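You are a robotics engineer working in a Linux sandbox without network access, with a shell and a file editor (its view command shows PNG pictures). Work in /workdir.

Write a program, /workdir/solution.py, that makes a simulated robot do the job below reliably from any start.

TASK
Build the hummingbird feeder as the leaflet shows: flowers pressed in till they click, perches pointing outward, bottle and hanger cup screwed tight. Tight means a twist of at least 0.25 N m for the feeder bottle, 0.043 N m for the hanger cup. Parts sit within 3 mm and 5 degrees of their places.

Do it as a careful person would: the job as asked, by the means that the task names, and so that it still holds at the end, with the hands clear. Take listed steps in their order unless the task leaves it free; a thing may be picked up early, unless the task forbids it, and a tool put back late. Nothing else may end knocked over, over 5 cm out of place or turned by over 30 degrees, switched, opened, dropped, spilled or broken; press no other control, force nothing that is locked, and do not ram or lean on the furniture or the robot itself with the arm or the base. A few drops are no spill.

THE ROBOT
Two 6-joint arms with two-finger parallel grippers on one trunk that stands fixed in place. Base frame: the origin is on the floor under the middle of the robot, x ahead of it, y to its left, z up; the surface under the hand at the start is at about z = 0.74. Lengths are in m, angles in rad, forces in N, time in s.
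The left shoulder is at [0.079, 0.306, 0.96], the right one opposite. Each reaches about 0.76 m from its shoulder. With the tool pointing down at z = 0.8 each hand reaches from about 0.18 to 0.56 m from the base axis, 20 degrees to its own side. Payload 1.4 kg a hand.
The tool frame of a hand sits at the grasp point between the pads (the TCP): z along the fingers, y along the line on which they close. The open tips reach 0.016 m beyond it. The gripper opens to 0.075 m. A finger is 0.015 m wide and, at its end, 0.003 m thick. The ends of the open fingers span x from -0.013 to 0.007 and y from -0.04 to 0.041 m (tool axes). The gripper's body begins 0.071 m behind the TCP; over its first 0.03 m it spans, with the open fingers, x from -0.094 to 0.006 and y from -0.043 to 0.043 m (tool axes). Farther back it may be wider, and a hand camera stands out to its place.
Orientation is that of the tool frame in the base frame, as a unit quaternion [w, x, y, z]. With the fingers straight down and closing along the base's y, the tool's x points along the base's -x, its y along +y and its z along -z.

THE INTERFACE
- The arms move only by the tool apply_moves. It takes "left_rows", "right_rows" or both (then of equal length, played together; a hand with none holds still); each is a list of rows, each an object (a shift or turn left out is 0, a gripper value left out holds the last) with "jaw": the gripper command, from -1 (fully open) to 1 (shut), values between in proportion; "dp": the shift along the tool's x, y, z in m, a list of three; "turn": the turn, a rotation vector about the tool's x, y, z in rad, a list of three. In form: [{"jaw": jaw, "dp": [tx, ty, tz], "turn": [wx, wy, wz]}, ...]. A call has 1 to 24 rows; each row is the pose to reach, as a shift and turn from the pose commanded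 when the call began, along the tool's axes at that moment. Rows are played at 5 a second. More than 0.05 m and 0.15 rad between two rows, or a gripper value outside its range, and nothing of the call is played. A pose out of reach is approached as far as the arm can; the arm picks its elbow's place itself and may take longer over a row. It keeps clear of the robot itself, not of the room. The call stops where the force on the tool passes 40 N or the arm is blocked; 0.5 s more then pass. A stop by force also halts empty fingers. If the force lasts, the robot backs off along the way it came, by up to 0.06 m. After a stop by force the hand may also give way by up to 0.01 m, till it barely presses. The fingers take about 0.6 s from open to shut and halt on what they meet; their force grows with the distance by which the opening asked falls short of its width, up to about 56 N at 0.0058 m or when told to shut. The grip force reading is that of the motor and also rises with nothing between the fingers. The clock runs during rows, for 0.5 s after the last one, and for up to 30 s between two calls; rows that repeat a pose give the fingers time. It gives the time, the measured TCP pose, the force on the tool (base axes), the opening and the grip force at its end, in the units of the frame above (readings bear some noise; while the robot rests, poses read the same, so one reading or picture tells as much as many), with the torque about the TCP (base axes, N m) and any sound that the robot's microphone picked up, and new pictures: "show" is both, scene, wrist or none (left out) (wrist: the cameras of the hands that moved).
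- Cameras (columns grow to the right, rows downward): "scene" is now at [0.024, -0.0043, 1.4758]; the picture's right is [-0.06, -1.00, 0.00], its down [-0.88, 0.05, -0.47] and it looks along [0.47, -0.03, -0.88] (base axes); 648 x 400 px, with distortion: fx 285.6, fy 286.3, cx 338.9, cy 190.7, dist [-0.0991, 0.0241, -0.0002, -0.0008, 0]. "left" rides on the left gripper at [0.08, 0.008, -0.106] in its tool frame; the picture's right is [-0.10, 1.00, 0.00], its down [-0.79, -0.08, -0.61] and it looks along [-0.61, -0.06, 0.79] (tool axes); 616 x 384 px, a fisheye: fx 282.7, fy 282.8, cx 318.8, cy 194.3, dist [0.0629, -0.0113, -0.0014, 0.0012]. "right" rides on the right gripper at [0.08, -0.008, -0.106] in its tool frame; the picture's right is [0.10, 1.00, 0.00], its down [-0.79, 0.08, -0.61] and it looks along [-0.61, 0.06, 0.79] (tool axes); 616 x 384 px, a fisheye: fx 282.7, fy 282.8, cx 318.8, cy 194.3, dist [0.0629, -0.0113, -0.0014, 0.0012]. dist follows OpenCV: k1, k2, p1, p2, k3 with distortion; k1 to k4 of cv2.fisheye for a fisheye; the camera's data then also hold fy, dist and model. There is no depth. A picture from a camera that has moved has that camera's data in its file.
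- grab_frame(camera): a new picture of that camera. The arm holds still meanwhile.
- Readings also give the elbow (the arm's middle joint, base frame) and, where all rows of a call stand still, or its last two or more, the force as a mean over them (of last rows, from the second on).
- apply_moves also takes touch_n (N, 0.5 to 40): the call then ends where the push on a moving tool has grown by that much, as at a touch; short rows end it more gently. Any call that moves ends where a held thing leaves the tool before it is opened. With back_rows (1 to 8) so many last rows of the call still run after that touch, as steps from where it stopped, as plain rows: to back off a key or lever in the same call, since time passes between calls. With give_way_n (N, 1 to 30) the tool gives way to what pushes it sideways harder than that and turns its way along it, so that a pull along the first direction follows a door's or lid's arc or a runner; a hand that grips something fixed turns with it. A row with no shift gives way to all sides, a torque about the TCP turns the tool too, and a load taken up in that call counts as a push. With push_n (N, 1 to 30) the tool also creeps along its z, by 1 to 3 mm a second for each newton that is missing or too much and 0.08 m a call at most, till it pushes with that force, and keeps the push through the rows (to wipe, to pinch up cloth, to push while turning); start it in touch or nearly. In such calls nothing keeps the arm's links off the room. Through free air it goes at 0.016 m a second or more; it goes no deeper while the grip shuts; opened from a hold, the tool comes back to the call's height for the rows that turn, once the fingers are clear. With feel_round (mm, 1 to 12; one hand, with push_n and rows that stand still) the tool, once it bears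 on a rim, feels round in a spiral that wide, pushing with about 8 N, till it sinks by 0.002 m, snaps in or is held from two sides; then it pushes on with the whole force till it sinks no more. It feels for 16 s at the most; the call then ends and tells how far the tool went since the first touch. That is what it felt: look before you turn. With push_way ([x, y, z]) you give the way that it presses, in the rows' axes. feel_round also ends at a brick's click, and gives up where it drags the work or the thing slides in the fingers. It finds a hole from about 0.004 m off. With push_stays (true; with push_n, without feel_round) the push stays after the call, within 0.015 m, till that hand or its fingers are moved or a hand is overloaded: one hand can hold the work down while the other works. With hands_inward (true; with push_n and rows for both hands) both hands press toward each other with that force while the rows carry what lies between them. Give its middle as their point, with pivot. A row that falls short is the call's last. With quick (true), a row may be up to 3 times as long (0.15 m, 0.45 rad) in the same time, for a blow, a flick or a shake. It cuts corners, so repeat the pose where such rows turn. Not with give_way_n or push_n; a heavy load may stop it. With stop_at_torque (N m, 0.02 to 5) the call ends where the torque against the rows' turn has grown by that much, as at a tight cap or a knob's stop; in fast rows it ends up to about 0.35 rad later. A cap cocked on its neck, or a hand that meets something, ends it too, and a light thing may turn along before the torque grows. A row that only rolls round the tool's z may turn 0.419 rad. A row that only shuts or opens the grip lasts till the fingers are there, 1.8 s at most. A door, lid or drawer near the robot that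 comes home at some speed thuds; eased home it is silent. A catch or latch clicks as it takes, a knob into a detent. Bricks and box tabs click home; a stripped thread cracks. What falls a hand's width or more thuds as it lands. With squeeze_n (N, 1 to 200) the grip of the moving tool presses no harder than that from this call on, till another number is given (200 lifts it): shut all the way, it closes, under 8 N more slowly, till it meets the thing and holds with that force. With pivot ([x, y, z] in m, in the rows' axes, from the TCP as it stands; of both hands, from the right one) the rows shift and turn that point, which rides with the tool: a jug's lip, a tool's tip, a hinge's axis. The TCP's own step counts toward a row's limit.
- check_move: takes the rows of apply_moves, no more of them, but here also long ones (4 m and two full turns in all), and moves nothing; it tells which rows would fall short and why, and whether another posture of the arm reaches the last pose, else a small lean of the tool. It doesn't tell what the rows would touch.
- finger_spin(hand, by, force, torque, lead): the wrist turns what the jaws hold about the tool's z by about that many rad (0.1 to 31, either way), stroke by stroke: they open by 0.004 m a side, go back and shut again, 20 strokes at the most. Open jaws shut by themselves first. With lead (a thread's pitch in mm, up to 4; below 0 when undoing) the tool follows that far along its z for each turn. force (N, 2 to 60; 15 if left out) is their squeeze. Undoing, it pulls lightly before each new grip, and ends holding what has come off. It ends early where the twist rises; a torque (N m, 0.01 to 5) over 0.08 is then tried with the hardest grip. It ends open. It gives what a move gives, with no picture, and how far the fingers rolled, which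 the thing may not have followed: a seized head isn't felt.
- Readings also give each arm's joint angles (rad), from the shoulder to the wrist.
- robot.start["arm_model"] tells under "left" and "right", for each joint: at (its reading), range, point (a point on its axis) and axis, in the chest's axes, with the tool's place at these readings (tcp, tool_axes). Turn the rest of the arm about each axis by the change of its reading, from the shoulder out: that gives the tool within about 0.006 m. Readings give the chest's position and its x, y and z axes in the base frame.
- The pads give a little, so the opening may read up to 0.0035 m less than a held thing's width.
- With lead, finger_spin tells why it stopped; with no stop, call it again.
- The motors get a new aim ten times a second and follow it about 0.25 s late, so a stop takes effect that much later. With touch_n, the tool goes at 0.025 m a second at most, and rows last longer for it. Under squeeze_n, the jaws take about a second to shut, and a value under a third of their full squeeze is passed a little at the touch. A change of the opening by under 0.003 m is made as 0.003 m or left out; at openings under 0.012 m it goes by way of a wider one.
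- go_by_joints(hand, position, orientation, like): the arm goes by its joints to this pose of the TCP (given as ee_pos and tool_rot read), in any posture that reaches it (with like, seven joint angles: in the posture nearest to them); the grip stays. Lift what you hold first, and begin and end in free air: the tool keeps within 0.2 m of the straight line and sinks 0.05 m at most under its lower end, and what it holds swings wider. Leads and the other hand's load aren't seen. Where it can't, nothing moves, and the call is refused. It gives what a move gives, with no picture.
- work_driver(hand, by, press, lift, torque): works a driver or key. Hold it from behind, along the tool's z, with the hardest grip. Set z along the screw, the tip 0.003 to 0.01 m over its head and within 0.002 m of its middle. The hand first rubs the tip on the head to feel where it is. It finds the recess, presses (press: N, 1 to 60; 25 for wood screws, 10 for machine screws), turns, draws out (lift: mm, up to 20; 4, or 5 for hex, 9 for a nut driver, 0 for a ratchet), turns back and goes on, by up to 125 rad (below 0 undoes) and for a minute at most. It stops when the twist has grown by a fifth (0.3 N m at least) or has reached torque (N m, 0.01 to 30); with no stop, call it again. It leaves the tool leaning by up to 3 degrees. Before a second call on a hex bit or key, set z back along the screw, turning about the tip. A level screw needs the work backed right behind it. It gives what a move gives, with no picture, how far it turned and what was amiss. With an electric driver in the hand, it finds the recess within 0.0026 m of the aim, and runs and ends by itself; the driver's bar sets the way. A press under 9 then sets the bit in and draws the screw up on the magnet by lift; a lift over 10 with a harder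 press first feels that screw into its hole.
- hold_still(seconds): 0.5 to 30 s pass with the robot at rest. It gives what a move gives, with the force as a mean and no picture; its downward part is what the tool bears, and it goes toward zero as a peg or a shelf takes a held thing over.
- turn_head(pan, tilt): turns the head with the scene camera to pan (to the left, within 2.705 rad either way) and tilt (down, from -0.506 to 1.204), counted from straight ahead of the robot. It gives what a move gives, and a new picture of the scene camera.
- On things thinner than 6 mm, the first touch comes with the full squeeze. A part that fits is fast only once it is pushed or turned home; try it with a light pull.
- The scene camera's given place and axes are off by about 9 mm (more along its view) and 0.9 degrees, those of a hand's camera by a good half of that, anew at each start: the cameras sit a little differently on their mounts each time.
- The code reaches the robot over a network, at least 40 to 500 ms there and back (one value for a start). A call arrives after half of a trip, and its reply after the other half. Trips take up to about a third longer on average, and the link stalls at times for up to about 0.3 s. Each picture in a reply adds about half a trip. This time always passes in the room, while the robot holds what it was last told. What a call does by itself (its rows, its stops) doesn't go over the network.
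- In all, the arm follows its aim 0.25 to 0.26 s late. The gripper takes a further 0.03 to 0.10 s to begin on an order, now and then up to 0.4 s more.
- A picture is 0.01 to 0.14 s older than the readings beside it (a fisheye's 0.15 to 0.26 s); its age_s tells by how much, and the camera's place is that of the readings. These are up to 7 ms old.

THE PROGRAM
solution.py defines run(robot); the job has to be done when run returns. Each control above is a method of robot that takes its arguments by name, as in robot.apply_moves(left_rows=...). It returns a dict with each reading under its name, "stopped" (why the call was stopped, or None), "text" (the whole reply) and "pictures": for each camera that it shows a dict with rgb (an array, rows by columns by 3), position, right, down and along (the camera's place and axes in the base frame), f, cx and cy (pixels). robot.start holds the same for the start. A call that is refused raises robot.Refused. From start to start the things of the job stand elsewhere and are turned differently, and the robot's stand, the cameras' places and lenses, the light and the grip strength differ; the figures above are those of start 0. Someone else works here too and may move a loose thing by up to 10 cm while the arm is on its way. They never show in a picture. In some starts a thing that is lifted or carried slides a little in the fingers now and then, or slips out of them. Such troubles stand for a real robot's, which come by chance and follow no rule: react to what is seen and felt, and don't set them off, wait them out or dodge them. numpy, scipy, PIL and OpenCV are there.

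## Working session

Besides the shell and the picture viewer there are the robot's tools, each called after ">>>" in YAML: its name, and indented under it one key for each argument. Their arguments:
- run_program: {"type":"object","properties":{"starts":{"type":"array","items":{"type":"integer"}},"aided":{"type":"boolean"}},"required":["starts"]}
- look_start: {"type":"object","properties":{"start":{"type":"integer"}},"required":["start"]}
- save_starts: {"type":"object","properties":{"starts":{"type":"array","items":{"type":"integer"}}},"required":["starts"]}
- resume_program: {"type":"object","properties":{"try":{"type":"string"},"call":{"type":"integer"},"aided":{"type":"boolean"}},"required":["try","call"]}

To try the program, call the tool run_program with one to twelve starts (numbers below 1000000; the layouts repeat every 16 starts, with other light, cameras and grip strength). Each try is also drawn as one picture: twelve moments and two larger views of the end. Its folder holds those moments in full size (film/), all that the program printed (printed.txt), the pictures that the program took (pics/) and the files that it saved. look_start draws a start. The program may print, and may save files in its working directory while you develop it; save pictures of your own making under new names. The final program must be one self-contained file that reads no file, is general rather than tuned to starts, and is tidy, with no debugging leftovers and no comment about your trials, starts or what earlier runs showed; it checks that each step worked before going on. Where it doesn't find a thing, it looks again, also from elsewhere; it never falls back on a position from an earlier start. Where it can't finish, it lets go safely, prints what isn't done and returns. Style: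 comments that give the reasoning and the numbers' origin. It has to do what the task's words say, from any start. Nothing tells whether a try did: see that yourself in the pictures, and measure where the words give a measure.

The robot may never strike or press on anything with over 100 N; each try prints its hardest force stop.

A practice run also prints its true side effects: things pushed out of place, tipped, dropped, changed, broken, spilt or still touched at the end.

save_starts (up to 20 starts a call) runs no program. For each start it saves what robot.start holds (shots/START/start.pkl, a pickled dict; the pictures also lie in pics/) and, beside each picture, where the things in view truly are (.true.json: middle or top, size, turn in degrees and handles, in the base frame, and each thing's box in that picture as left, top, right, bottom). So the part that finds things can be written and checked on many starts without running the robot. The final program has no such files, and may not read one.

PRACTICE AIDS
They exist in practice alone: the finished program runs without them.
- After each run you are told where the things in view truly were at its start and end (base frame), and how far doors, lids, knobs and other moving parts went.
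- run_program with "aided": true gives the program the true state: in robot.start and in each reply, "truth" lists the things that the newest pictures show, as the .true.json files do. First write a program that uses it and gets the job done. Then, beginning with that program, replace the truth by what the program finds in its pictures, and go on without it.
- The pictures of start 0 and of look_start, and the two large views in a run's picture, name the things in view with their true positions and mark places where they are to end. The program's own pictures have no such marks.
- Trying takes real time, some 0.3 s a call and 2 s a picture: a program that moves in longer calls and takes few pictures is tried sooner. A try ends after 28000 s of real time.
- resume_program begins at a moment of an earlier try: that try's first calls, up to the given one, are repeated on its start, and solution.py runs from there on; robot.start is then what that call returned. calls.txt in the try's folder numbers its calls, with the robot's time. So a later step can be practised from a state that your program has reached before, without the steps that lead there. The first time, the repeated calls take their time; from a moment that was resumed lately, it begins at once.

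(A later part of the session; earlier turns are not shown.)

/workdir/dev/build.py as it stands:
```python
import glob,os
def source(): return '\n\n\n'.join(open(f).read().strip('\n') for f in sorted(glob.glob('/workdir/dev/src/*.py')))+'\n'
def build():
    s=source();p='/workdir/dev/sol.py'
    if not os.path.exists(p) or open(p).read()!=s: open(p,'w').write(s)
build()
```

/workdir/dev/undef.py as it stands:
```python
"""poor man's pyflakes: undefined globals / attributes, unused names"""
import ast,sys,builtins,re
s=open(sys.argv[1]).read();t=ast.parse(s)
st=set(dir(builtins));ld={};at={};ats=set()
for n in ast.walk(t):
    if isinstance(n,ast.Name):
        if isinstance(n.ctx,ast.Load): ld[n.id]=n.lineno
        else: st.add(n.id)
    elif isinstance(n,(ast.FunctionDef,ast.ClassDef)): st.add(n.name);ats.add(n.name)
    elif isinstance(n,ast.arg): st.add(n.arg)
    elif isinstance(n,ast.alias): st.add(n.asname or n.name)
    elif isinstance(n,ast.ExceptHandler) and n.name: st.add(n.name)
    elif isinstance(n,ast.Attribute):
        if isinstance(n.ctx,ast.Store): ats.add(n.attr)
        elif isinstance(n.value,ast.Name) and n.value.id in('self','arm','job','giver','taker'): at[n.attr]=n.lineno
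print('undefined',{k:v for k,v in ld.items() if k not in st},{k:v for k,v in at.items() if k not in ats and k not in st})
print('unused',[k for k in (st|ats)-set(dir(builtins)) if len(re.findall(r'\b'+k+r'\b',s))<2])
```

>>> run_program:
  starts: [124,125,126,127,128,129,130,131,132,133,136,138]

```text
start 124: the program ran to its end; ended at 1722 s after 912 calls; force stops 0; side effects: none; picture: runs/054_start124/film.png
truly, at the start (base frame, m): feeder basin middle [0.584, -0.025, 0.76], turned -93.0 degrees; feeder cover middle [0.49, 0.142, 0.749], turned -96.0 degrees; feeder perch middle [0.431, -0.034, 0.747], turned -175.0 degrees; feeder perch middle [0.644, -0.4, 0.757], turned 80.0 degrees; feeder perch middle [0.461, -0.42, 0.747], turned -9.0 degrees; feeder flower middle [0.387, 0.056, 0.752], turned -141.0 degrees; feeder flower middle [0.49, 0.253, 0.752], turned -15.0 degrees; feeder flower middle [0.541, 0.249, 0.752], turned -65.0 degrees; feeder bottle middle [0.383, -0.2, 0.768], turned -79.0 degrees; hanger cup middle [0.513, -0.279, 0.771], turned 106.0 degrees; bottle rack middle [0.475, -0.243, 0.755], turned -76.0 degrees; perch board middle [0.6, -0.305, 0.755], turned -90.0 degrees; flower board middle [0.61, 0.24, 0.752], turned -90.0 degrees
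truly, at the end (base frame, m): feeder basin middle [0.43, 0.171, 0.76], turned 178.0 degrees; feeder cover middle [0.43, 0.163, 0.775], turned 178.0 degrees; feeder perch middle [0.433, 0.244, 0.761], turned 88.0 degrees; feeder perch middle [0.358, 0.125, 0.761], turned -152.0 degrees; feeder perch middle [0.498, 0.119, 0.761], turned -32.0 degrees; feeder flower middle [0.432, 0.202, 0.772], turned 57.0 degrees; feeder flower middle [0.394, 0.144, 0.772], turned -1.0 degrees; feeder flower middle [0.464, 0.141, 0.772], turned -2.0 degrees; feeder bottle middle [0.43, 0.162, 0.837], turned 69.0 degrees; hanger cup middle [0.43, 0.162, 0.929], turned -5.0 degrees; bottle rack middle [0.475, -0.243, 0.755], turned -76.0 degrees; new diaphragm middle [0.51, -0.68, 0.749], turned -90.0 degrees
Trying again: no hand can mount the perch as it is held.
undone [] real 2517 cpu 173

start 125: the program ran to its end; ended at 2121 s after 1161 calls; force stops 0; side effects: none; picture: runs/054_start125/film.png
truly, at the start (base frame, m): feeder basin middle [0.502, -0.01, 0.76], turned 66.0 degrees; feeder cover middle [0.423, 0.231, 0.749], turned 110.0 degrees; feeder perch middle [0.571, -0.207, 0.759], turned -179.0 degrees; feeder perch middle [0.507, -0.164, 0.751], turned -27.0 degrees; feeder perch middle [0.527, -0.427, 0.747], turned 0.0 degrees; feeder flower middle [0.6, 0.213, 0.752], turned 142.0 degrees; feeder flower middle [0.521, 0.371, 0.752], turned 150.0 degrees; feeder flower middle [0.529, 0.13, 0.752], turned -28.0 degrees; feeder bottle middle [0.353, -0.377, 0.768], turned -139.0 degrees; hanger cup middle [0.361, -0.263, 0.771], turned 173.0 degrees; bottle rack middle [0.397, -0.231, 0.755], turned -98.0 degrees; perch board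 middle [0.542, -0.275, 0.755], turned -87.0 degrees; flower board middle [0.56, 0.256, 0.752], turned -92.0 degrees
truly, at the end (base frame, m): feeder basin middle [0.386, -0.042, 0.76], turned 23.0 degrees; feeder cover middle [0.383, -0.035, 0.775], turned 23.0 degrees; feeder perch middle [0.302, -0.024, 0.761], turned 173.0 degrees; feeder perch middle [0.414, -0.109, 0.761], turned -67.0 degrees; feeder perch middle [0.432, 0.031, 0.761], turned 53.0 degrees; feeder flower middle [0.398, -0.071, 0.772], turned 23.0 degrees; feeder flower middle [0.407, -0.002, 0.772], turned 82.0 degrees; feeder flower middle [0.343, -0.029, 0.772], turned -97.0 degrees; feeder bottle middle [0.383, -0.034, 0.837], turned -77.0 degrees; hanger cup middle [0.383, -0.034, 0.929], turned 52.0 degrees; bottle rack middle [0.397, -0.231, 0.755], turned -98.0 degrees; new diaphragm middle [0.46, -0.68, 0.749], turned -90.0 degrees; perch board middle [0.542, -0.275, 0.755], turned -87.0 degrees; flower board middle [0.56, 0.256, 0.752], turned -92.0 degrees
Trying again: the left arm stopped: stopped in row 1 (left hand): the held thing left the tool; the commanded pose is now the measured one.
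undone [] real 3039 cpu 213

start 126: the program ran to its end; ended at 1711 s after 903 calls; force stops 0; side effects: none; picture: runs/054_start126/film.png
truly, at the start (base frame, m): feeder basin middle [0.408, -0.007, 0.76], turned -88.0 degrees; feeder cover middle [0.308, 0.24, 0.749], turned 69.0 degrees; feeder perch middle [0.238, -0.103, 0.747], turned 125.0 degrees; feeder perch middle [0.449, -0.125, 0.747], turned -2.0 degrees; feeder perch middle [0.458, -0.423, 0.747], turned -155.0 degrees; feeder flower middle [0.409, 0.377, 0.752], turned 148.0 degrees; feeder flower middle [0.241, -0.003, 0.752], turned -133.0 degrees; feeder flower middle [0.439, 0.102, 0.752], turned -146.0 degrees; feeder bottle middle [0.266, -0.303, 0.772], turned -95.0 degrees; hanger cup middle [0.341, -0.439, 0.763], turned -10.0 degrees; bottle rack middle [0.346, -0.202, 0.755], turned -90.0 degrees; perch board middle [0.455, -0.28, 0.755], turned -90.0 degrees; flower board middle [0.46, 0.24, 0.752], turned -90.0 degrees; water filter leaflet middle [0.631, -0.24, 0.873], turned 90.0 degrees; feeder leaflet middle [0.608, 0.202, 0.873], turned -89.0 degrees
truly, at the end (base frame, m): feeder basin middle [0.335, 0.067, 0.76], turned -118.0 degrees; feeder cover middle [0.343, 0.063, 0.775], turned 1.0 degrees; feeder perch middle [0.271, 0.101, 0.761], turned 152.0 degrees; feeder perch middle [0.412, 0.106, 0.761], turned 32.0 degrees; feeder perch middle [0.345, -0.018, 0.761], turned -88.0 degrees; feeder flower middle [0.344, 0.023, 0.772], turned 63.0 degrees; feeder flower middle [0.377, 0.084, 0.772], turned -119.0 degrees; feeder flower middle [0.307, 0.082, 0.772], turned 122.0 degrees; feeder bottle middle [0.343, 0.063, 0.837], turned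 -164.0 degrees; hanger cup middle [0.343, 0.063, 0.929], turned 112.0 degrees; new diaphragm middle [0.36, -0.68, 0.749], turned -90.0 degrees; perch board middle [0.455, -0.28, 0.755], turned -90.0 degrees; bottle rack middle [0.346, -0.202, 0.755], turned -90.0 degrees; flower board middle [0.46, 0.24, 0.752], turned -90.0 degrees
Trying again: no hand can mount the hanger cup as it is held.
undone [] real 2508 cpu 200

start 127: the program ran to its end; ended at 2803 s after 1369 calls; force stops 0; side effects: none; picture: runs/054_start127/film.png
truly, at the start (base frame, m): feeder basin middle [0.502, -0.044, 0.76], turned 178.0 degrees; feeder cover middle [0.424, 0.169, 0.749], turned 5.0 degrees; feeder perch middle [0.558, -0.255, 0.765], turned 180.0 degrees; feeder perch middle [0.542, -0.517, 0.747], turned 173.0 degrees; feeder perch middle [0.578, -0.182, 0.747], turned -97.0 degrees; feeder flower middle [0.52, 0.343, 0.752], turned -121.0 degrees; feeder flower middle [0.589, 0.089, 0.76], turned -105.0 degrees; feeder flower middle [0.458, 0.284, 0.752], turned 152.0 degrees; feeder bottle middle [0.457, -0.128, 0.767], turned 76.0 degrees; hanger cup middle [0.387, -0.441, 0.763], turned -137.0 degrees; bottle rack middle [0.43, -0.26, 0.755], turned -90.0 degrees; perch board middle [0.555, -0.33, 0.755], turned -90.0 degrees; flower board middle [0.563, 0.193, 0.752], turned -91.0 degrees; water filter leaflet middle [0.731, -0.29, 0.873], turned 90.0 degrees
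truly, at the end (base frame, m): feeder basin middle [0.388, 0.051, 0.76], turned 73.0 degrees; feeder cover middle [0.38, 0.052, 0.775], turned -167.0 degrees; feeder perch middle [0.361, 0.132, 0.761], turned 103.0 degrees; feeder perch middle [0.458, 0.03, 0.761], turned -17.0 degrees; feeder perch middle [0.321, -0.003, 0.761], turned -137.0 degrees; feeder flower middle [0.351, 0.026, 0.772], turned 134.0 degrees; feeder flower middle [0.371, 0.092, 0.772], turned 120.0 degrees; feeder flower middle [0.418, 0.042, 0.772], turned -47.0 degrees; feeder bottle middle [0.38, 0.053, 0.837], turned -157.0 degrees; hanger cup middle [0.38, 0.053, 0.929], turned -49.0 degrees; bottle rack middle [0.43, -0.26, 0.755], turned -90.0 degrees; perch board middle [0.554, -0.33, 0.755], turned -89.0 degrees
Trying again: the flower has not clicked.
Trying again: the bottle does not go into its seat.
Trying again: the left arm stopped: stopped in row 8 (left hand): the held thing left the tool; the commanded pose is now the measured one.
Trying again: the left hand does not get to the bottle.
Trying again: the right arm has no room to turn the bottle.
undone [] real 4117 cpu 370

start 128: the program ran to its end; ended at 1477 s after 793 calls; force stops 0; side effects: none; picture: runs/054_start128/film.png
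truly, at the start (base frame, m): feeder basin middle [0.497, -0.066, 0.76], turned 170.0 degrees; feeder cover middle [0.427, 0.24, 0.749], turned -121.0 degrees; feeder perch middle [0.526, -0.517, 0.747], turned 135.0 degrees; feeder perch middle [0.503, -0.237, 0.754], turned 57.0 degrees; feeder perch middle [0.437, -0.424, 0.747], turned -76.0 degrees; feeder flower middle [0.537, 0.044, 0.752], turned 21.0 degrees; feeder flower middle [0.582, 0.303, 0.76], turned 163.0 degrees; feeder flower middle [0.595, 0.153, 0.752], turned -148.0 degrees; feeder bottle middle [0.36, -0.111, 0.767], turned 82.0 degrees; hanger cup middle [0.363, -0.239, 0.763], turned 65.0 degrees; bottle rack middle [0.43, -0.26, 0.755], turned -90.0 degrees; flower board middle [0.559, 0.215, 0.752], turned -91.0 degrees; perch board middle [0.555, -0.33, 0.755], turned -90.0 degrees
truly, at the end (base frame, m): feeder basin middle [0.411, 0.076, 0.76], turned 104.0 degrees; feeder cover middle [0.404, 0.074, 0.775], turned -16.0 degrees; feeder perch middle [0.346, 0.132, 0.761], turned 134.0 degrees; feeder perch middle [0.482, 0.094, 0.761], turned 14.0 degrees; feeder perch middle [0.382, -0.004, 0.761], turned -106.0 degrees; feeder flower middle [0.375, 0.103, 0.772], turned -15.0 degrees; feeder flower middle [0.392, 0.035, 0.772], turned 164.0 degrees; feeder flower middle [0.442, 0.084, 0.772], turned 44.0 degrees; feeder bottle middle [0.403, 0.074, 0.837], turned -42.0 degrees; hanger cup middle [0.403, 0.074, 0.929], turned -18.0 degrees; bottle rack middle [0.43, -0.26, 0.755], turned -90.0 degrees; new diaphragm middle [0.46, -0.73, 0.749], turned -90.0 degrees; perch board middle [0.555, -0.33, 0.755], turned -90.0 degrees; flower board middle [0.559, 0.215, 0.752],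 turned -91.0 degrees
undone [] real 2276 cpu 149

start 129: the program ran to its end; ended at 1493 s after 889 calls; force stops 0; side effects: none; picture: runs/054_start129/film.png
truly, at the start (base frame, m): feeder basin middle [0.469, -0.022, 0.76], turned 91.0 degrees; feeder cover middle [0.338, 0.165, 0.749], turned 26.0 degrees; feeder perch middle [0.54, -0.304, 0.754], turned -51.0 degrees; feeder perch middle [0.364, -0.39, 0.747], turned 105.0 degrees; feeder perch middle [0.495, -0.446, 0.754], turned -161.0 degrees; feeder flower middle [0.485, 0.329, 0.752], turned 28.0 degrees; feeder flower middle [0.302, 0.035, 0.752], turned -11.0 degrees; feeder flower middle [0.458, 0.178, 0.752], turned 105.0 degrees; feeder bottle middle [0.495, -0.15, 0.768], turned -173.0 degrees; hanger cup middle [0.391, -0.426, 0.767], turned 53.0 degrees; bottle rack middle [0.358, -0.231, 0.755], turned -103.0 degrees; flower board middle [0.512, 0.223, 0.752], turned -101.0 degrees; perch board middle [0.505, -0.33, 0.755], turned -90.0 degrees; water filter leaflet middle [0.681, -0.29, 0.873], turned 90.0 degrees
truly, at the end (base frame, m): feeder basin middle [0.37, 0.022, 0.76], turned 53.0 degrees; feeder cover middle [0.363, 0.027, 0.775], turned 173.0 degrees; feeder perch middle [0.429, -0.021, 0.761], turned -36.0 degrees; feeder perch middle [0.373, 0.108, 0.761], turned 83.0 degrees; feeder perch middle [0.289, -0.005, 0.761], turned -157.0 degrees; feeder flower middle [0.368, 0.067, 0.772], turned -67.0 degrees; feeder flower middle [0.396, 0.004, 0.772], turned 54.0 degrees; feeder flower middle [0.327, 0.012, 0.772], turned 175.0 degrees; feeder bottle middle [0.364, 0.027, 0.837], turned -15.0 degrees; hanger cup middle [0.364, 0.027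, 0.929], turned -164.0 degrees; bottle rack middle [0.358, -0.231, 0.755], turned -103.0 degrees; perch board middle [0.505, -0.33, 0.755], turned -90.0 degrees; flower board middle [0.512, 0.223, 0.752], turned -101.0 degrees
Trying again: no hand can mount the hanger cup as it is held.
undone [] real 2227 cpu 168

start 130: the program ran to its end; ended at 2356 s after 1140 calls; force stops 0; side effects: none; picture: runs/054_start130/film.png
truly, at the start (base frame, m): feeder basin middle [0.584, -0.005, 0.76], turned 0.0 degrees; feeder cover middle [0.437, 0.076, 0.749], turned -97.0 degrees; feeder perch middle [0.62, -0.194, 0.751], turned 97.0 degrees; feeder perch middle [0.632, -0.33, 0.763], turned 62.0 degrees; feeder perch middle [0.413, -0.431, 0.747], turned -140.0 degrees; feeder flower middle [0.482, 0.232, 0.752], turned 18.0 degrees; feeder flower middle [0.559, 0.227, 0.752], turned 167.0 degrees; feeder flower middle [0.42, -0.042, 0.752], turned 5.0 degrees; feeder bottle middle [0.428, -0.244, 0.775], turned 72.0 degrees; hanger cup middle [0.448, -0.095, 0.763], turned 179.0 degrees; bottle rack middle [0.451, -0.247, 0.755], turned -104.0 degrees; flower board middle [0.602, 0.247, 0.752], turned -101.0 degrees; perch board middle [0.618, -0.313, 0.755], turned -89.0 degrees
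truly, at the end (base frame, m): feeder basin middle [0.447, 0.071, 0.76], turned -3.0 degrees; feeder cover middle [0.447, 0.08, 0.775], turned -123.0 degrees; feeder perch middle [0.52, 0.117, 0.761], turned 27.0 degrees; feeder perch middle [0.444, -0.001, 0.761], turned -92.0 degrees; feeder perch middle [0.379, 0.124, 0.761], turned 147.0 degrees; feeder flower middle [0.445, 0.04, 0.772], turned -123.0 degrees; feeder flower middle [0.414, 0.101, 0.772], turned 118.0 degrees; feeder bottle middle [0.447, 0.08, 0.837], turned 112.0 degrees; hanger cup middle [0.447, 0.08, 0.929], turned -3.0 degrees; bottle rack middle [0.451, -0.247, 0.755], turned -104.0 degrees; new diaphragm middle [0.51, -0.68, 0.749], turned -90.0 degrees
Trying again: the left arm cannot reach that far.
Trying again: no hand can mount the perch as it is held.
Trying again: the left arm has no room to turn the hanger cup.
undone [] real 3139 cpu 221

start 131: the program ran to its end; ended at 1651 s after 915 calls; force stops 0; side effects: none; picture: runs/054_start131/film.png
truly, at the start (base frame, m): feeder basin middle [0.517, -0.108, 0.76], turned -86.0 degrees; feeder cover middle [0.444, 0.091, 0.749], turned -85.0 degrees; feeder perch middle [0.539, -0.451, 0.755], turned 111.0 degrees; feeder perch middle [0.48, -0.55, 0.747], turned -124.0 degrees; feeder perch middle [0.337, -0.277, 0.747], turned -175.0 degrees; feeder flower middle [0.444, 0.19, 0.752], turned -4.0 degrees; feeder flower middle [0.512, 0.286, 0.752], turned -29.0 degrees; feeder flower middle [0.529, 0.196, 0.752], turned -23.0 degrees; feeder bottle middle [0.38, -0.181, 0.768], turned 84.0 degrees; hanger cup middle [0.389, -0.404, 0.767], turned 156.0 degrees; bottle rack middle [0.444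, -0.304, 0.755], turned -86.0 degrees; perch board middle [0.568, -0.368, 0.755], turned -88.0 degrees; flower board middle [0.568, 0.176, 0.752], turned -86.0 degrees
truly, at the end (base frame, m): feeder basin middle [0.389, -0.054, 0.76], turned -102.0 degrees; feeder cover middle [0.397, -0.056, 0.775], turned 18.0 degrees; feeder perch middle [0.422, -0.133, 0.761], turned -72.0 degrees; feeder perch middle [0.451, 0.004, 0.761], turned 48.0 degrees; feeder perch middle [0.318, -0.039, 0.761], turned 168.0 degrees; feeder flower middle [0.358, -0.047, 0.772], turned -103.0 degrees; feeder flower middle [0.409, -0.094, 0.772], turned -42.0 degrees; feeder flower middle [0.424, -0.026, 0.772], turned -42.0 degrees; feeder bottle middle [0.397, -0.056, 0.837], turned -31.0 degrees; hanger cup middle [0.397, -0.056, 0.929], turned 22.0 degrees; bottle rack middle [0.444, -0.304, 0.755], turned -86.0 degrees; perch board middle [0.568, -0.368, 0.755], turned -88.0 degrees
Trying again: the basin is not where it was.
undone [] real 2478 cpu 191

start 132: the program ran to its end; ended at 1861 s after 1009 calls; force stops 0; side effects: none; picture: runs/054_start132/film.png
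truly, at the start (base frame, m): feeder basin middle [0.46, -0.032, 0.76], turned -166.0 degrees; feeder cover middle [0.457, 0.195, 0.749], turned 37.0 degrees; feeder perch middle [0.566, -0.297, 0.751], turned -167.0 degrees; feeder perch middle [0.626, -0.204, 0.751], turned -91.0 degrees; feeder perch middle [0.526, -0.394, 0.747], turned 23.0 degrees; feeder flower middle [0.653, 0.291, 0.752], turned 4.0 degrees; feeder flower middle [0.601, 0.245, 0.76], turned 149.0 degrees; feeder flower middle [0.576, 0.31, 0.752], turned -147.0 degrees; feeder bottle middle [0.394, -0.251, 0.768], turned -122.0 degrees; hanger cup middle [0.549, -0.143, 0.767], turned -135.0 degrees; bottle rack middle [0.48, -0.26, 0.755], turned -90.0 degrees; new diaphragm middle [0.51, -0.73, 0.749], turned -90.0 degrees
truly, at the end (base frame, m): feeder basin middle [0.43, -0.06, 0.76], turned -154.0 degrees; feeder cover middle [0.434, -0.067, 0.775], turned -35.0 degrees; feeder perch middle [0.389, -0.135, 0.761], turned -124.0 degrees; feeder perch middle [0.515, -0.073, 0.761], turned -4.0 degrees; feeder perch middle [0.398, 0.005, 0.761], turned 116.0 degrees; feeder flower middle [0.474, -0.07, 0.772], turned -36.0 degrees; feeder flower middle [0.412, -0.1, 0.772], turned 116.0 degrees; feeder flower middle [0.417, -0.031, 0.772], turned 145.0 degrees; feeder bottle middle [0.434, -0.067, 0.837], turned 47.0 degrees; hanger cup middle [0.434, -0.067, 0.929], turned -65.0 degrees; bottle rack middle [0.48, -0.26, 0.755], turned -90.0 degrees; new diaphragm middle [0.51, -0.73, 0.749], turned -90.0 degrees; perch board middle [0.605, -0.33, 0.755], turned -90.0 degrees
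undone [] real 2692 cpu 208

start 133: the program ran to its end; ended at 1973 s after 1029 calls; force stops 0; side effects: none; picture: runs/054_start133/film.png
truly, at the start (base frame, m): feeder basin middle [0.417, -0.17, 0.76], turned -90.0 degrees; feeder cover middle [0.274, 0.066, 0.749], turned 124.0 degrees; feeder perch middle [0.44, -0.293, 0.75], turned -40.0 degrees; feeder perch middle [0.389, -0.544, 0.747], turned 87.0 degrees; feeder perch middle [0.485, -0.41, 0.751], turned 160.0 degrees; feeder flower middle [0.274, -0.065, 0.752], turned -139.0 degrees; feeder flower middle [0.498, 0.204, 0.752], turned -34.0 degrees; feeder flower middle [0.386, 0.08, 0.752], turned 31.0 degrees; feeder bottle middle [0.29, -0.201, 0.768], turned 42.0 degrees; hanger cup middle [0.261, -0.406, 0.763], turned -107.0 degrees; bottle rack middle [0.33, -0.36, 0.755], turned -90.0 degrees; flower board middle [0.465, 0.119, 0.752], turned -85.0 degrees; perch board middle [0.455, -0.43, 0.755], turned -90.0 degrees; feeder leaflet middle [0.629, 0.05, 0.873], turned -90.0 degrees; water filter leaflet middle [0.631, -0.39, 0.873], turned 90.0 degrees
truly, at the end (base frame, m): feeder basin middle [0.379, -0.139, 0.76], turned -148.0 degrees; feeder cover middle [0.383, -0.146, 0.775], turned -29.0 degrees; feeder perch middle [0.345, -0.217, 0.761], turned -118.0 degrees; feeder perch middle [0.341, -0.077, 0.761], turned 122.0 degrees; feeder perch middle [0.465, -0.143, 0.761], turned 2.0 degrees; feeder flower middle [0.424, -0.145, 0.772], turned 179.0 degrees; feeder flower middle [0.363, -0.112, 0.772], turned 152.0 degrees; feeder flower middle [0.365, -0.181, 0.772], turned -179.0 degrees; feeder bottle middle [0.384, -0.146, 0.837],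 turned -106.0 degrees; hanger cup middle [0.384, -0.146, 0.929], turned -88.0 degrees; bottle rack middle [0.33, -0.36, 0.755], turned -90.0 degrees; perch board middle [0.455, -0.43, 0.755], turned -90.0 degrees; water filter leaflet middle [0.633, -0.389, 0.873], turned 90.0 degrees; new diaphragm middle [0.36, -0.83, 0.749], turned -90.0 degrees
Trying again: the left arm stopped: stopped in row 9 (left hand): the held thing left the tool; the commanded pose is now the measured one.
Trying again: the left camera does not find the bottle.
undone [] real 2826 cpu 232

start 136: the program ran to its end; ended at 1698 s after 964 calls; force stops 0; side effects: none; picture: runs/054_start136/film.png
truly, at the start (base frame, m): feeder basin middle [0.36, 0.009, 0.76], turned -95.0 degrees; feeder cover middle [0.265, 0.178, 0.749], turned -83.0 degrees; feeder perch middle [0.396, -0.25, 0.763], turned -15.0 degrees; feeder perch middle [0.255, -0.398, 0.747], turned 49.0 degrees; feeder perch middle [0.387, -0.17, 0.763], turned -13.0 degrees; feeder flower middle [0.283, 0.27, 0.752], turned 92.0 degrees; feeder flower middle [0.336, 0.201, 0.752], turned 170.0 degrees; feeder flower middle [0.187, 0.082, 0.752], turned 134.0 degrees; feeder bottle middle [0.184, -0.175, 0.768], turned -1.0 degrees; hanger cup middle [0.259, -0.213, 0.771], turned 122.0 degrees; bottle rack middle [0.25, -0.21, 0.755], turned -100.0 degrees; perch board middle [0.404, -0.266, 0.755], turned -78.0 degrees; flower board middle [0.385, 0.239, 0.752], turned -95.0 degrees; water filter leaflet middle [0.581, -0.24, 0.873], turned 90.0 degrees; feeder leaflet middle [0.564, 0.2, 0.873], turned -92.0 degrees
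truly, at the end (base frame, m): feeder basin middle [0.34, 0.001, 0.76], turned 174.0 degrees; feeder cover middle [0.34, -0.007, 0.775], turned 54.0 degrees; feeder perch middle [0.347, 0.074, 0.761], turned 85.0 degrees; feeder perch middle [0.266, -0.041, 0.761], turned -155.0 degrees; feeder perch middle [0.406, -0.054, 0.761], turned -35.0 degrees; feeder flower middle [0.303, -0.024, 0.772], turned -64.0 degrees; feeder flower middle [0.343, 0.033, 0.772], turned -126.0 degrees; feeder flower middle [0.372, -0.03, 0.772], turned 85.0 degrees; feeder bottle middle [0.34, -0.007, 0.837], turned 53.0 degrees; hanger cup middle [0.34, -0.007, 0.929], turned 146.0 degrees; new diaphragm middle [0.31, -0.68, 0.749], turned -90.0 degrees; perch board middle [0.404, -0.266, 0.755], turned -78.0 degrees; bottle rack middle [0.25, -0.21, 0.755], turned -100.0 degrees; flower board middle [0.385, 0.239, 0.752], turned -95.0 degrees; valve leaflet middle [0.579, -0.68, 0.873], turned -90.0 degrees; water filter leaflet middle [0.581, -0.24, 0.873], turned 90.0 degrees
undone [] real 2481 cpu 198

start 138: the program ran to its end; ended at 1958 s after 952 calls; force stops 0; side effects: none; picture: runs/054_start138/film.png
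truly, at the start (base frame, m): feeder basin middle [0.429, -0.064, 0.76], turned -89.0 degrees; feeder cover middle [0.309, 0.177, 0.749], turned -150.0 degrees; feeder perch middle [0.285, -0.237, 0.747], turned -117.0 degrees; feeder perch middle [0.568, -0.313, 0.753], turned 108.0 degrees; feeder perch middle [0.383, -0.503, 0.747], turned -34.0 degrees; feeder flower middle [0.509, 0.04, 0.752], turned -125.0 degrees; feeder flower middle [0.42, 0.263, 0.752], turned -95.0 degrees; feeder flower middle [0.334, -0.084, 0.752], turned -4.0 degrees; feeder bottle middle [0.362, -0.308, 0.776], turned 89.0 degrees; hanger cup middle [0.331, -0.369, 0.771], turned -132.0 degrees; bottle rack middle [0.37, -0.303, 0.755], turned -105.0 degrees; perch board middle [0.505, -0.33, 0.755], turned -90.0 degrees; flower board middle [0.51, 0.19, 0.752], turned -90.0 degrees; water filter leaflet middle [0.681, -0.29, 0.873], turned 90.0 degrees
truly, at the end (base frame, m): feeder basin middle [0.351, 0.017, 0.76], turned -133.0 degrees; feeder cover middle [0.357, 0.011, 0.775], turned -134.0 degrees; feeder perch middle [0.298, 0.067, 0.761], turned 137.0 degrees; feeder perch middle [0.338, -0.068, 0.761], turned -103.0 degrees; feeder perch middle [0.434, 0.035, 0.761], turned 17.0 degrees; feeder flower middle [0.328, 0.039, 0.772], turned 77.0 degrees; feeder flower middle [0.347, -0.028, 0.772], turned -134.0 degrees; feeder flower middle [0.395, 0.023, 0.772], turned 46.0 degrees; feeder bottle middle [0.357, 0.011, 0.837], turned 20.0 degrees; hanger cup middle [0.357, 0.011, 0.929], turned -48.0 degrees; bottle rack middle [0.37, -0.303, 0.755], turned -105.0 degrees; perch board middle [0.505, -0.33, 0.755], turned -90.0 degrees; new diaphragm middle [0.41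, -0.73, 0.749], turned -90.0 degrees; flower board middle [0.51, 0.19, 0.752], turned -90.0 degrees
Trying again: the right arm stopped: stopped in row 15 (right hand): the held thing left the tool; the commanded pose is now the measured one.
Trying again: the right arm stopped: stopped in row 9 (right hand): the held thing left the tool; the commanded pose is now the measured one.
undone [] real 2799 cpu 183
```

```bash
cd /workdir/runs; for r in 054_*; do echo -n "$r "; grep -o -E "heard: [a-z, ]+" $r/log.txt | sed 's/ *$//;s/heard: //' | sort | uniq -c | tr -s ' \n' ' '; echo -n "leant $(grep -c leant $r/log.txt) | "; grep -B1 "<screw" $r/log.txt | grep -v '^--' | sed -E 's/.*Mz ([-0-9.]+).*/Mz \1/; s/.*<screw //' | tr '\n' ' '; echo; done; grep -H leant 054_*/log.txt | cut -c1-200; grep -E "flower" 054_start130/log.txt | tail -3 | cut -c1-150
```

```text
054_start124  3 snap leant 0 | Mz 0.47 True turned 908 Mz 0.19 True turned 1061 
054_start125  3 snap leant 0 | Mz 0.46 True turned 907 Mz 0.22 True turned 1069 
054_start126  3 snap leant 0 | Mz 0.49 True turned 887 Mz 0.2 True turned 1088 
054_start127  3 snap leant 0 | Mz 0.49 True turned 905 Mz 0.27 True turned 1075 
054_start128  3 snap leant 0 | Mz 0.45 True turned 930 Mz 0.2 True turned 1075 
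054_start129  3 snap leant 0 | Mz 0.45 True turned 903 Mz 0.2 True turned 1070 
054_start130  3 snap leant 0 | Mz 0.48 True turned 898 Mz 0.2 True turned 1064 
054_start131  3 snap leant 0 | Mz 0.42 True turned 909 Mz 0.26 True turned 1074 
054_start132  3 snap leant 0 | Mz 0.37 True turned 911 Mz 0.18 True turned 1063 
054_start133  3 snap leant 0 | Mz 0.44 True turned 914 Mz 0.2 True turned 1073 
054_start136  3 snap leant 0 | Mz 0.59 True turned 928 Mz 0.21 True turned 1071 
054_start138  3 snap leant 0 | Mz 0.52 True turned 911 Mz 0.19 True turned 1064 
   flower6 (404.1 110.5 20.7 | yaw -89.9 tilt 0.3) mid [0.404 0.111 0.772]
   flower8 (473.1 108.9 20.8 | yaw 146.8 tilt 0.6) mid [0.473 0.109 0.773]
   flowerB (590.4 261.4 -0.7 | yaw 80.0 tilt 0.0) mid [0.59  0.261 0.751]
```

```bash
cd /workdir/runs; grep -E "FAILED|lay_down|>hand_over|<hand_over|>grasp|>insert|<plunge|<load|<sweep|screw|mounted" 054_start127/log.txt | sed -n '/mounted perch/,$p' | awk '/bottle/{f=1} f' | cut -c1-135 | head -64
```

```text
[517] >grasp right bottle (517.1 -134.1 28.9 | yaw -13.8 tilt 89.7) k26 w55 at [ 4.8  0.  42. ] z [-1.  0. -0.] open 71 tilt 0 c 1.5
[529] >hand_over right k605 w55 at [  0.   -0.  112.8] z [-0.  0. -1.] at (409.8 -105.4 87.8 | yaw 104.4 tilt 140.3)
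[555] <hand_over width 54.4 grip off [-1.3 3.0 -0.6 mm -0.7 0.1 0.1 deg]
[555] >insert left seat [ 0.   0.  22.8] basin (378.0 48.5 -0.1 | yaw -29.3 tilt 0.1)
[581] <plunge aim [ 0.   0.  22.8] at [-1.  -0.7 22.1] mouth 15.8 F [-0.8 -0.3  2.4]
[585] <load -1.0
[595] <plunge aim [-0.1 -0.1 22.8] at [-1.5 -1.1 22.4] mouth 15.8 F [ 1.2 -1.   4.1]
[599] <load -0.8
[609] <plunge aim [-0.6 -0.1 22.8] at [-2.1 -1.6 22.4] mouth 15.8 F [0.6 0.2 2.7]
[613] <load 1.7
[623] <plunge aim [-0.7  0.6 22.8] at [-1.8 -1.2 22.2] mouth 15.8 F [-0.3  0.3  2.4]
[627] <load 1.3
[641] <plunge aim [-0.9  0.7 22.8] at [-2.9  2.1 22. ] mouth 15.8 F [0.  0.3 2.4]
[645] <load 0.9
[655] <plunge aim [-1.2  0.6 22.8] at [-3.9 -1.  22.1] mouth 15.8 F [-0.3 -1.   2.3]
[659] <load 0.2
[669] <plunge aim [-1.2  0.6 22.8] at [-4.6 -0.1 22.1] mouth 15.8 F [-0.3 -0.4  1.3]
[673] <load 0.2
[683] <plunge aim [-1.2  0.6 22.8] at [-4.9  0.  22.2] mouth 15.8 F [-0.2 -0.5  2.1]
[687] <load 2.7
[697] <plunge aim [-1.2  0.6 22.8] at [-4.6 -0.1 21.9] mouth 15.8 F [-0.3  0.3  2.2]
[701] <load 0.4
[715] <plunge aim [-1.2  0.6 22.8] at [-2.7  1.8 18.9] mouth 15.8 F [-0.7 -0.2  2.6]
[719] <load 1.0
[729] <plunge aim [-1.2  0.6 22.8] at [-3.6  1.4 21.3] mouth 15.8 F [ 0.3 -0.4  2.8]
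[733] <load 1.5
[743] <plunge aim [-1.2  0.6 22.8] at [-4.9  1.1 21.5] mouth 15.8 F [-0.1 -0.4  2.9]
[747] <load 2.3
[757] <plunge aim [-1.2  0.6 22.8] at [-4.5  1.9 21.2] mouth 15.8 F [-1.2  0.3  1. ]
[761] <load 2.8
[771] <plunge aim [-1.2  0.6 22.8] at [-5.   2.3 21.5] mouth 15.8 F [-1.1  1.9  1.4]
[775] <load 1.8
[775] FAILED the bottle does not go into its seat
[776] >lay_down left bottle
[806] >grasp left bottle (385.4 287.1 26.0 | yaw 119.1 tilt 87.5) k346 w55 at [ 4.636  0.    78.758] z [-0.966  0.     0.259] open 71 t
[820] FAILED the left arm stopped: stopped in row 8 (left hand): the held thing left the tool; the commanded pose is now the measured o
[843] >grasp right bottle (454.3 155.3 24.4 | yaw -61.8 tilt 81.7) k437 w55 at [ 3.278 -3.278 78.758] z [-0.683  0.683  0.259] open 64 
[858] FAILED the bottle is not where it was
[861] >grasp right bottle (459.3 180.5 21.8 | yaw -36.7 tilt 78.7) k437 w55 at [ 3.278 -3.278 78.758] z [-0.683  0.683  0.259] open 64 
[876] FAILED the bottle is not where it was
[879] >grasp right bottle (452.3 172.1 23.4 | yaw -51.3 tilt 81.5) k435 w55 at [ 2.939 -2.939 77.6  ] z [-0.612  0.612  0.5  ] open 64 
[903] >hand_over right k528 w55 at [ -0.   -0.  112.8] z [ 0.  0. -1.] at (410.5 -106.1 85.1 | yaw -97.0 tilt 123.3)
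[927] FAILED the left hand does not get to the bottle
[929] >lay_down right bottle
[966] >grasp left basin (378.7 50.7 0.5 | yaw -29.4 tilt 0.3) k26 w17 at [-34.    58.89  24.3 ] z [-0.  0. -1.] open 33 tilt 0 c 8.0
[981] >grasp left bottle (391.0 287.7 26.8 | yaw 117.2 tilt 88.2) k346 w55 at [ 4.636  0.    78.758] z [-0.966  0.     0.259] open 71 t
[994] >hand_over left k567 w55 at [ -0.   -0.  112.8] z [ 0.  0. -1.] at (407.7 -123.0 97.5 | yaw 12.8 tilt 114.9)
[1017] <hand_over width 55.1 grip off [-0.7 -0.1 -0.5 mm -0.2 -0.3 -0.2 deg]
[1017] >insert right seat [ 0.   0.  22.8] basin (377.8 54.2 0.8 | yaw -79.3 tilt 0.2)
[1043] <plunge aim [ 0.   0.  22.8] at [-1.3  0.4 15.1] mouth 15.8 F [1.1 0.9 3.6]
[1047] <load 2.1
[1056] <plunge aim [ 0.3 -0.3 22.8] at [-1.   0.3 15.8] mouth 15.8 F [ 0.7 -0.9  2.9]
[1060] <load 0.9
[1068] <plunge aim [-0.2 -1.  22.8] at [ 3.2 -0.2 10.8] mouth 15.8 F [1.5 1.6 0.7]
[1073] CHECKPOINT screw bottle t=2168 cpu=345
[1073] >screw right basin (379.0 57.4 1.4 | yaw -79.1 tilt 0.2)
[1073] <sweep [35.  5.] at 145.6
[1078] <sweep [10. 40.] at 135.0
[1078] FAILED the right arm has no room to turn the bottle
[1085] >grasp left bottle (379.0 56.7 34.4 | yaw -143.1 tilt 0.2) k491 w55 at [ -0.    0.  112.8] z [ 0.  0. -1.] open 71 tilt 0 c 1.8
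[1096] CHECKPOINT screw bottle t=2210 cpu=346
[1096] >screw left basin (379.0 56.8 1.3 | yaw -79.2 tilt 0.2)
[1096] <sweep [185.  50.] at 145.4
[1107] <sweep [ 10. 225.] at 135.0
```

```bash
cd /workdir/dev; ls; ls src; wc -l src/*; python3 build.py; python3 undef.py sol.py; awk 'length>120' sol.py | head; wc sol.py; diff -r src /workdir/tmp/src_054 && echo same
```

```text
__pycache__
batch.py
bfit.py
bfit2.py
body.py
build.py
bv.py
bv2.py
cal1.py
cal2.py
cal3.py
deck.py
deck2.py
deck3.py
dimfit.py
dims.py
dims2.py
ed.py
exp1.py
exp2.py
fr.pkl
geo.py
kin.py
kin0.py
lay.py
lg.sh
load.py
log.txt
mock.py
models.py
off.py
ov.py
rb.py
rec.pkl
sheet.py
sol.py
src
t1.py
t2.py
t3.py
t4.py
t5.py
t6.py
t7.py
t8.py
times.txt
undef.py
win.sh
wrap.py
wrapl.py
zoom.py
10_frames.py
20_shapes.py
30_vision.py
40_belief.py
50_arm.py
55_kinds.py
60_scene.py
70_motion.py
75_finder.py
80_plans.py
85_handling.py
87_sliding.py
88_screwing.py
90_job.py
   128 src/10_frames.py
   216 src/20_shapes.py
   284 src/30_vision.py
    70 src/40_belief.py
   389 src/50_arm.py
   125 src/55_kinds.py
   250 src/60_scene.py
   183 src/70_motion.py
   178 src/75_finder.py
   202 src/80_plans.py
   265 src/85_handling.py
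    76 src/87_sliding.py
    98 src/88_screwing.py
   279 src/90_job.py
  2743 total
undefined {} {}
unused []
  2747  17999 145472 sol.py
same
```

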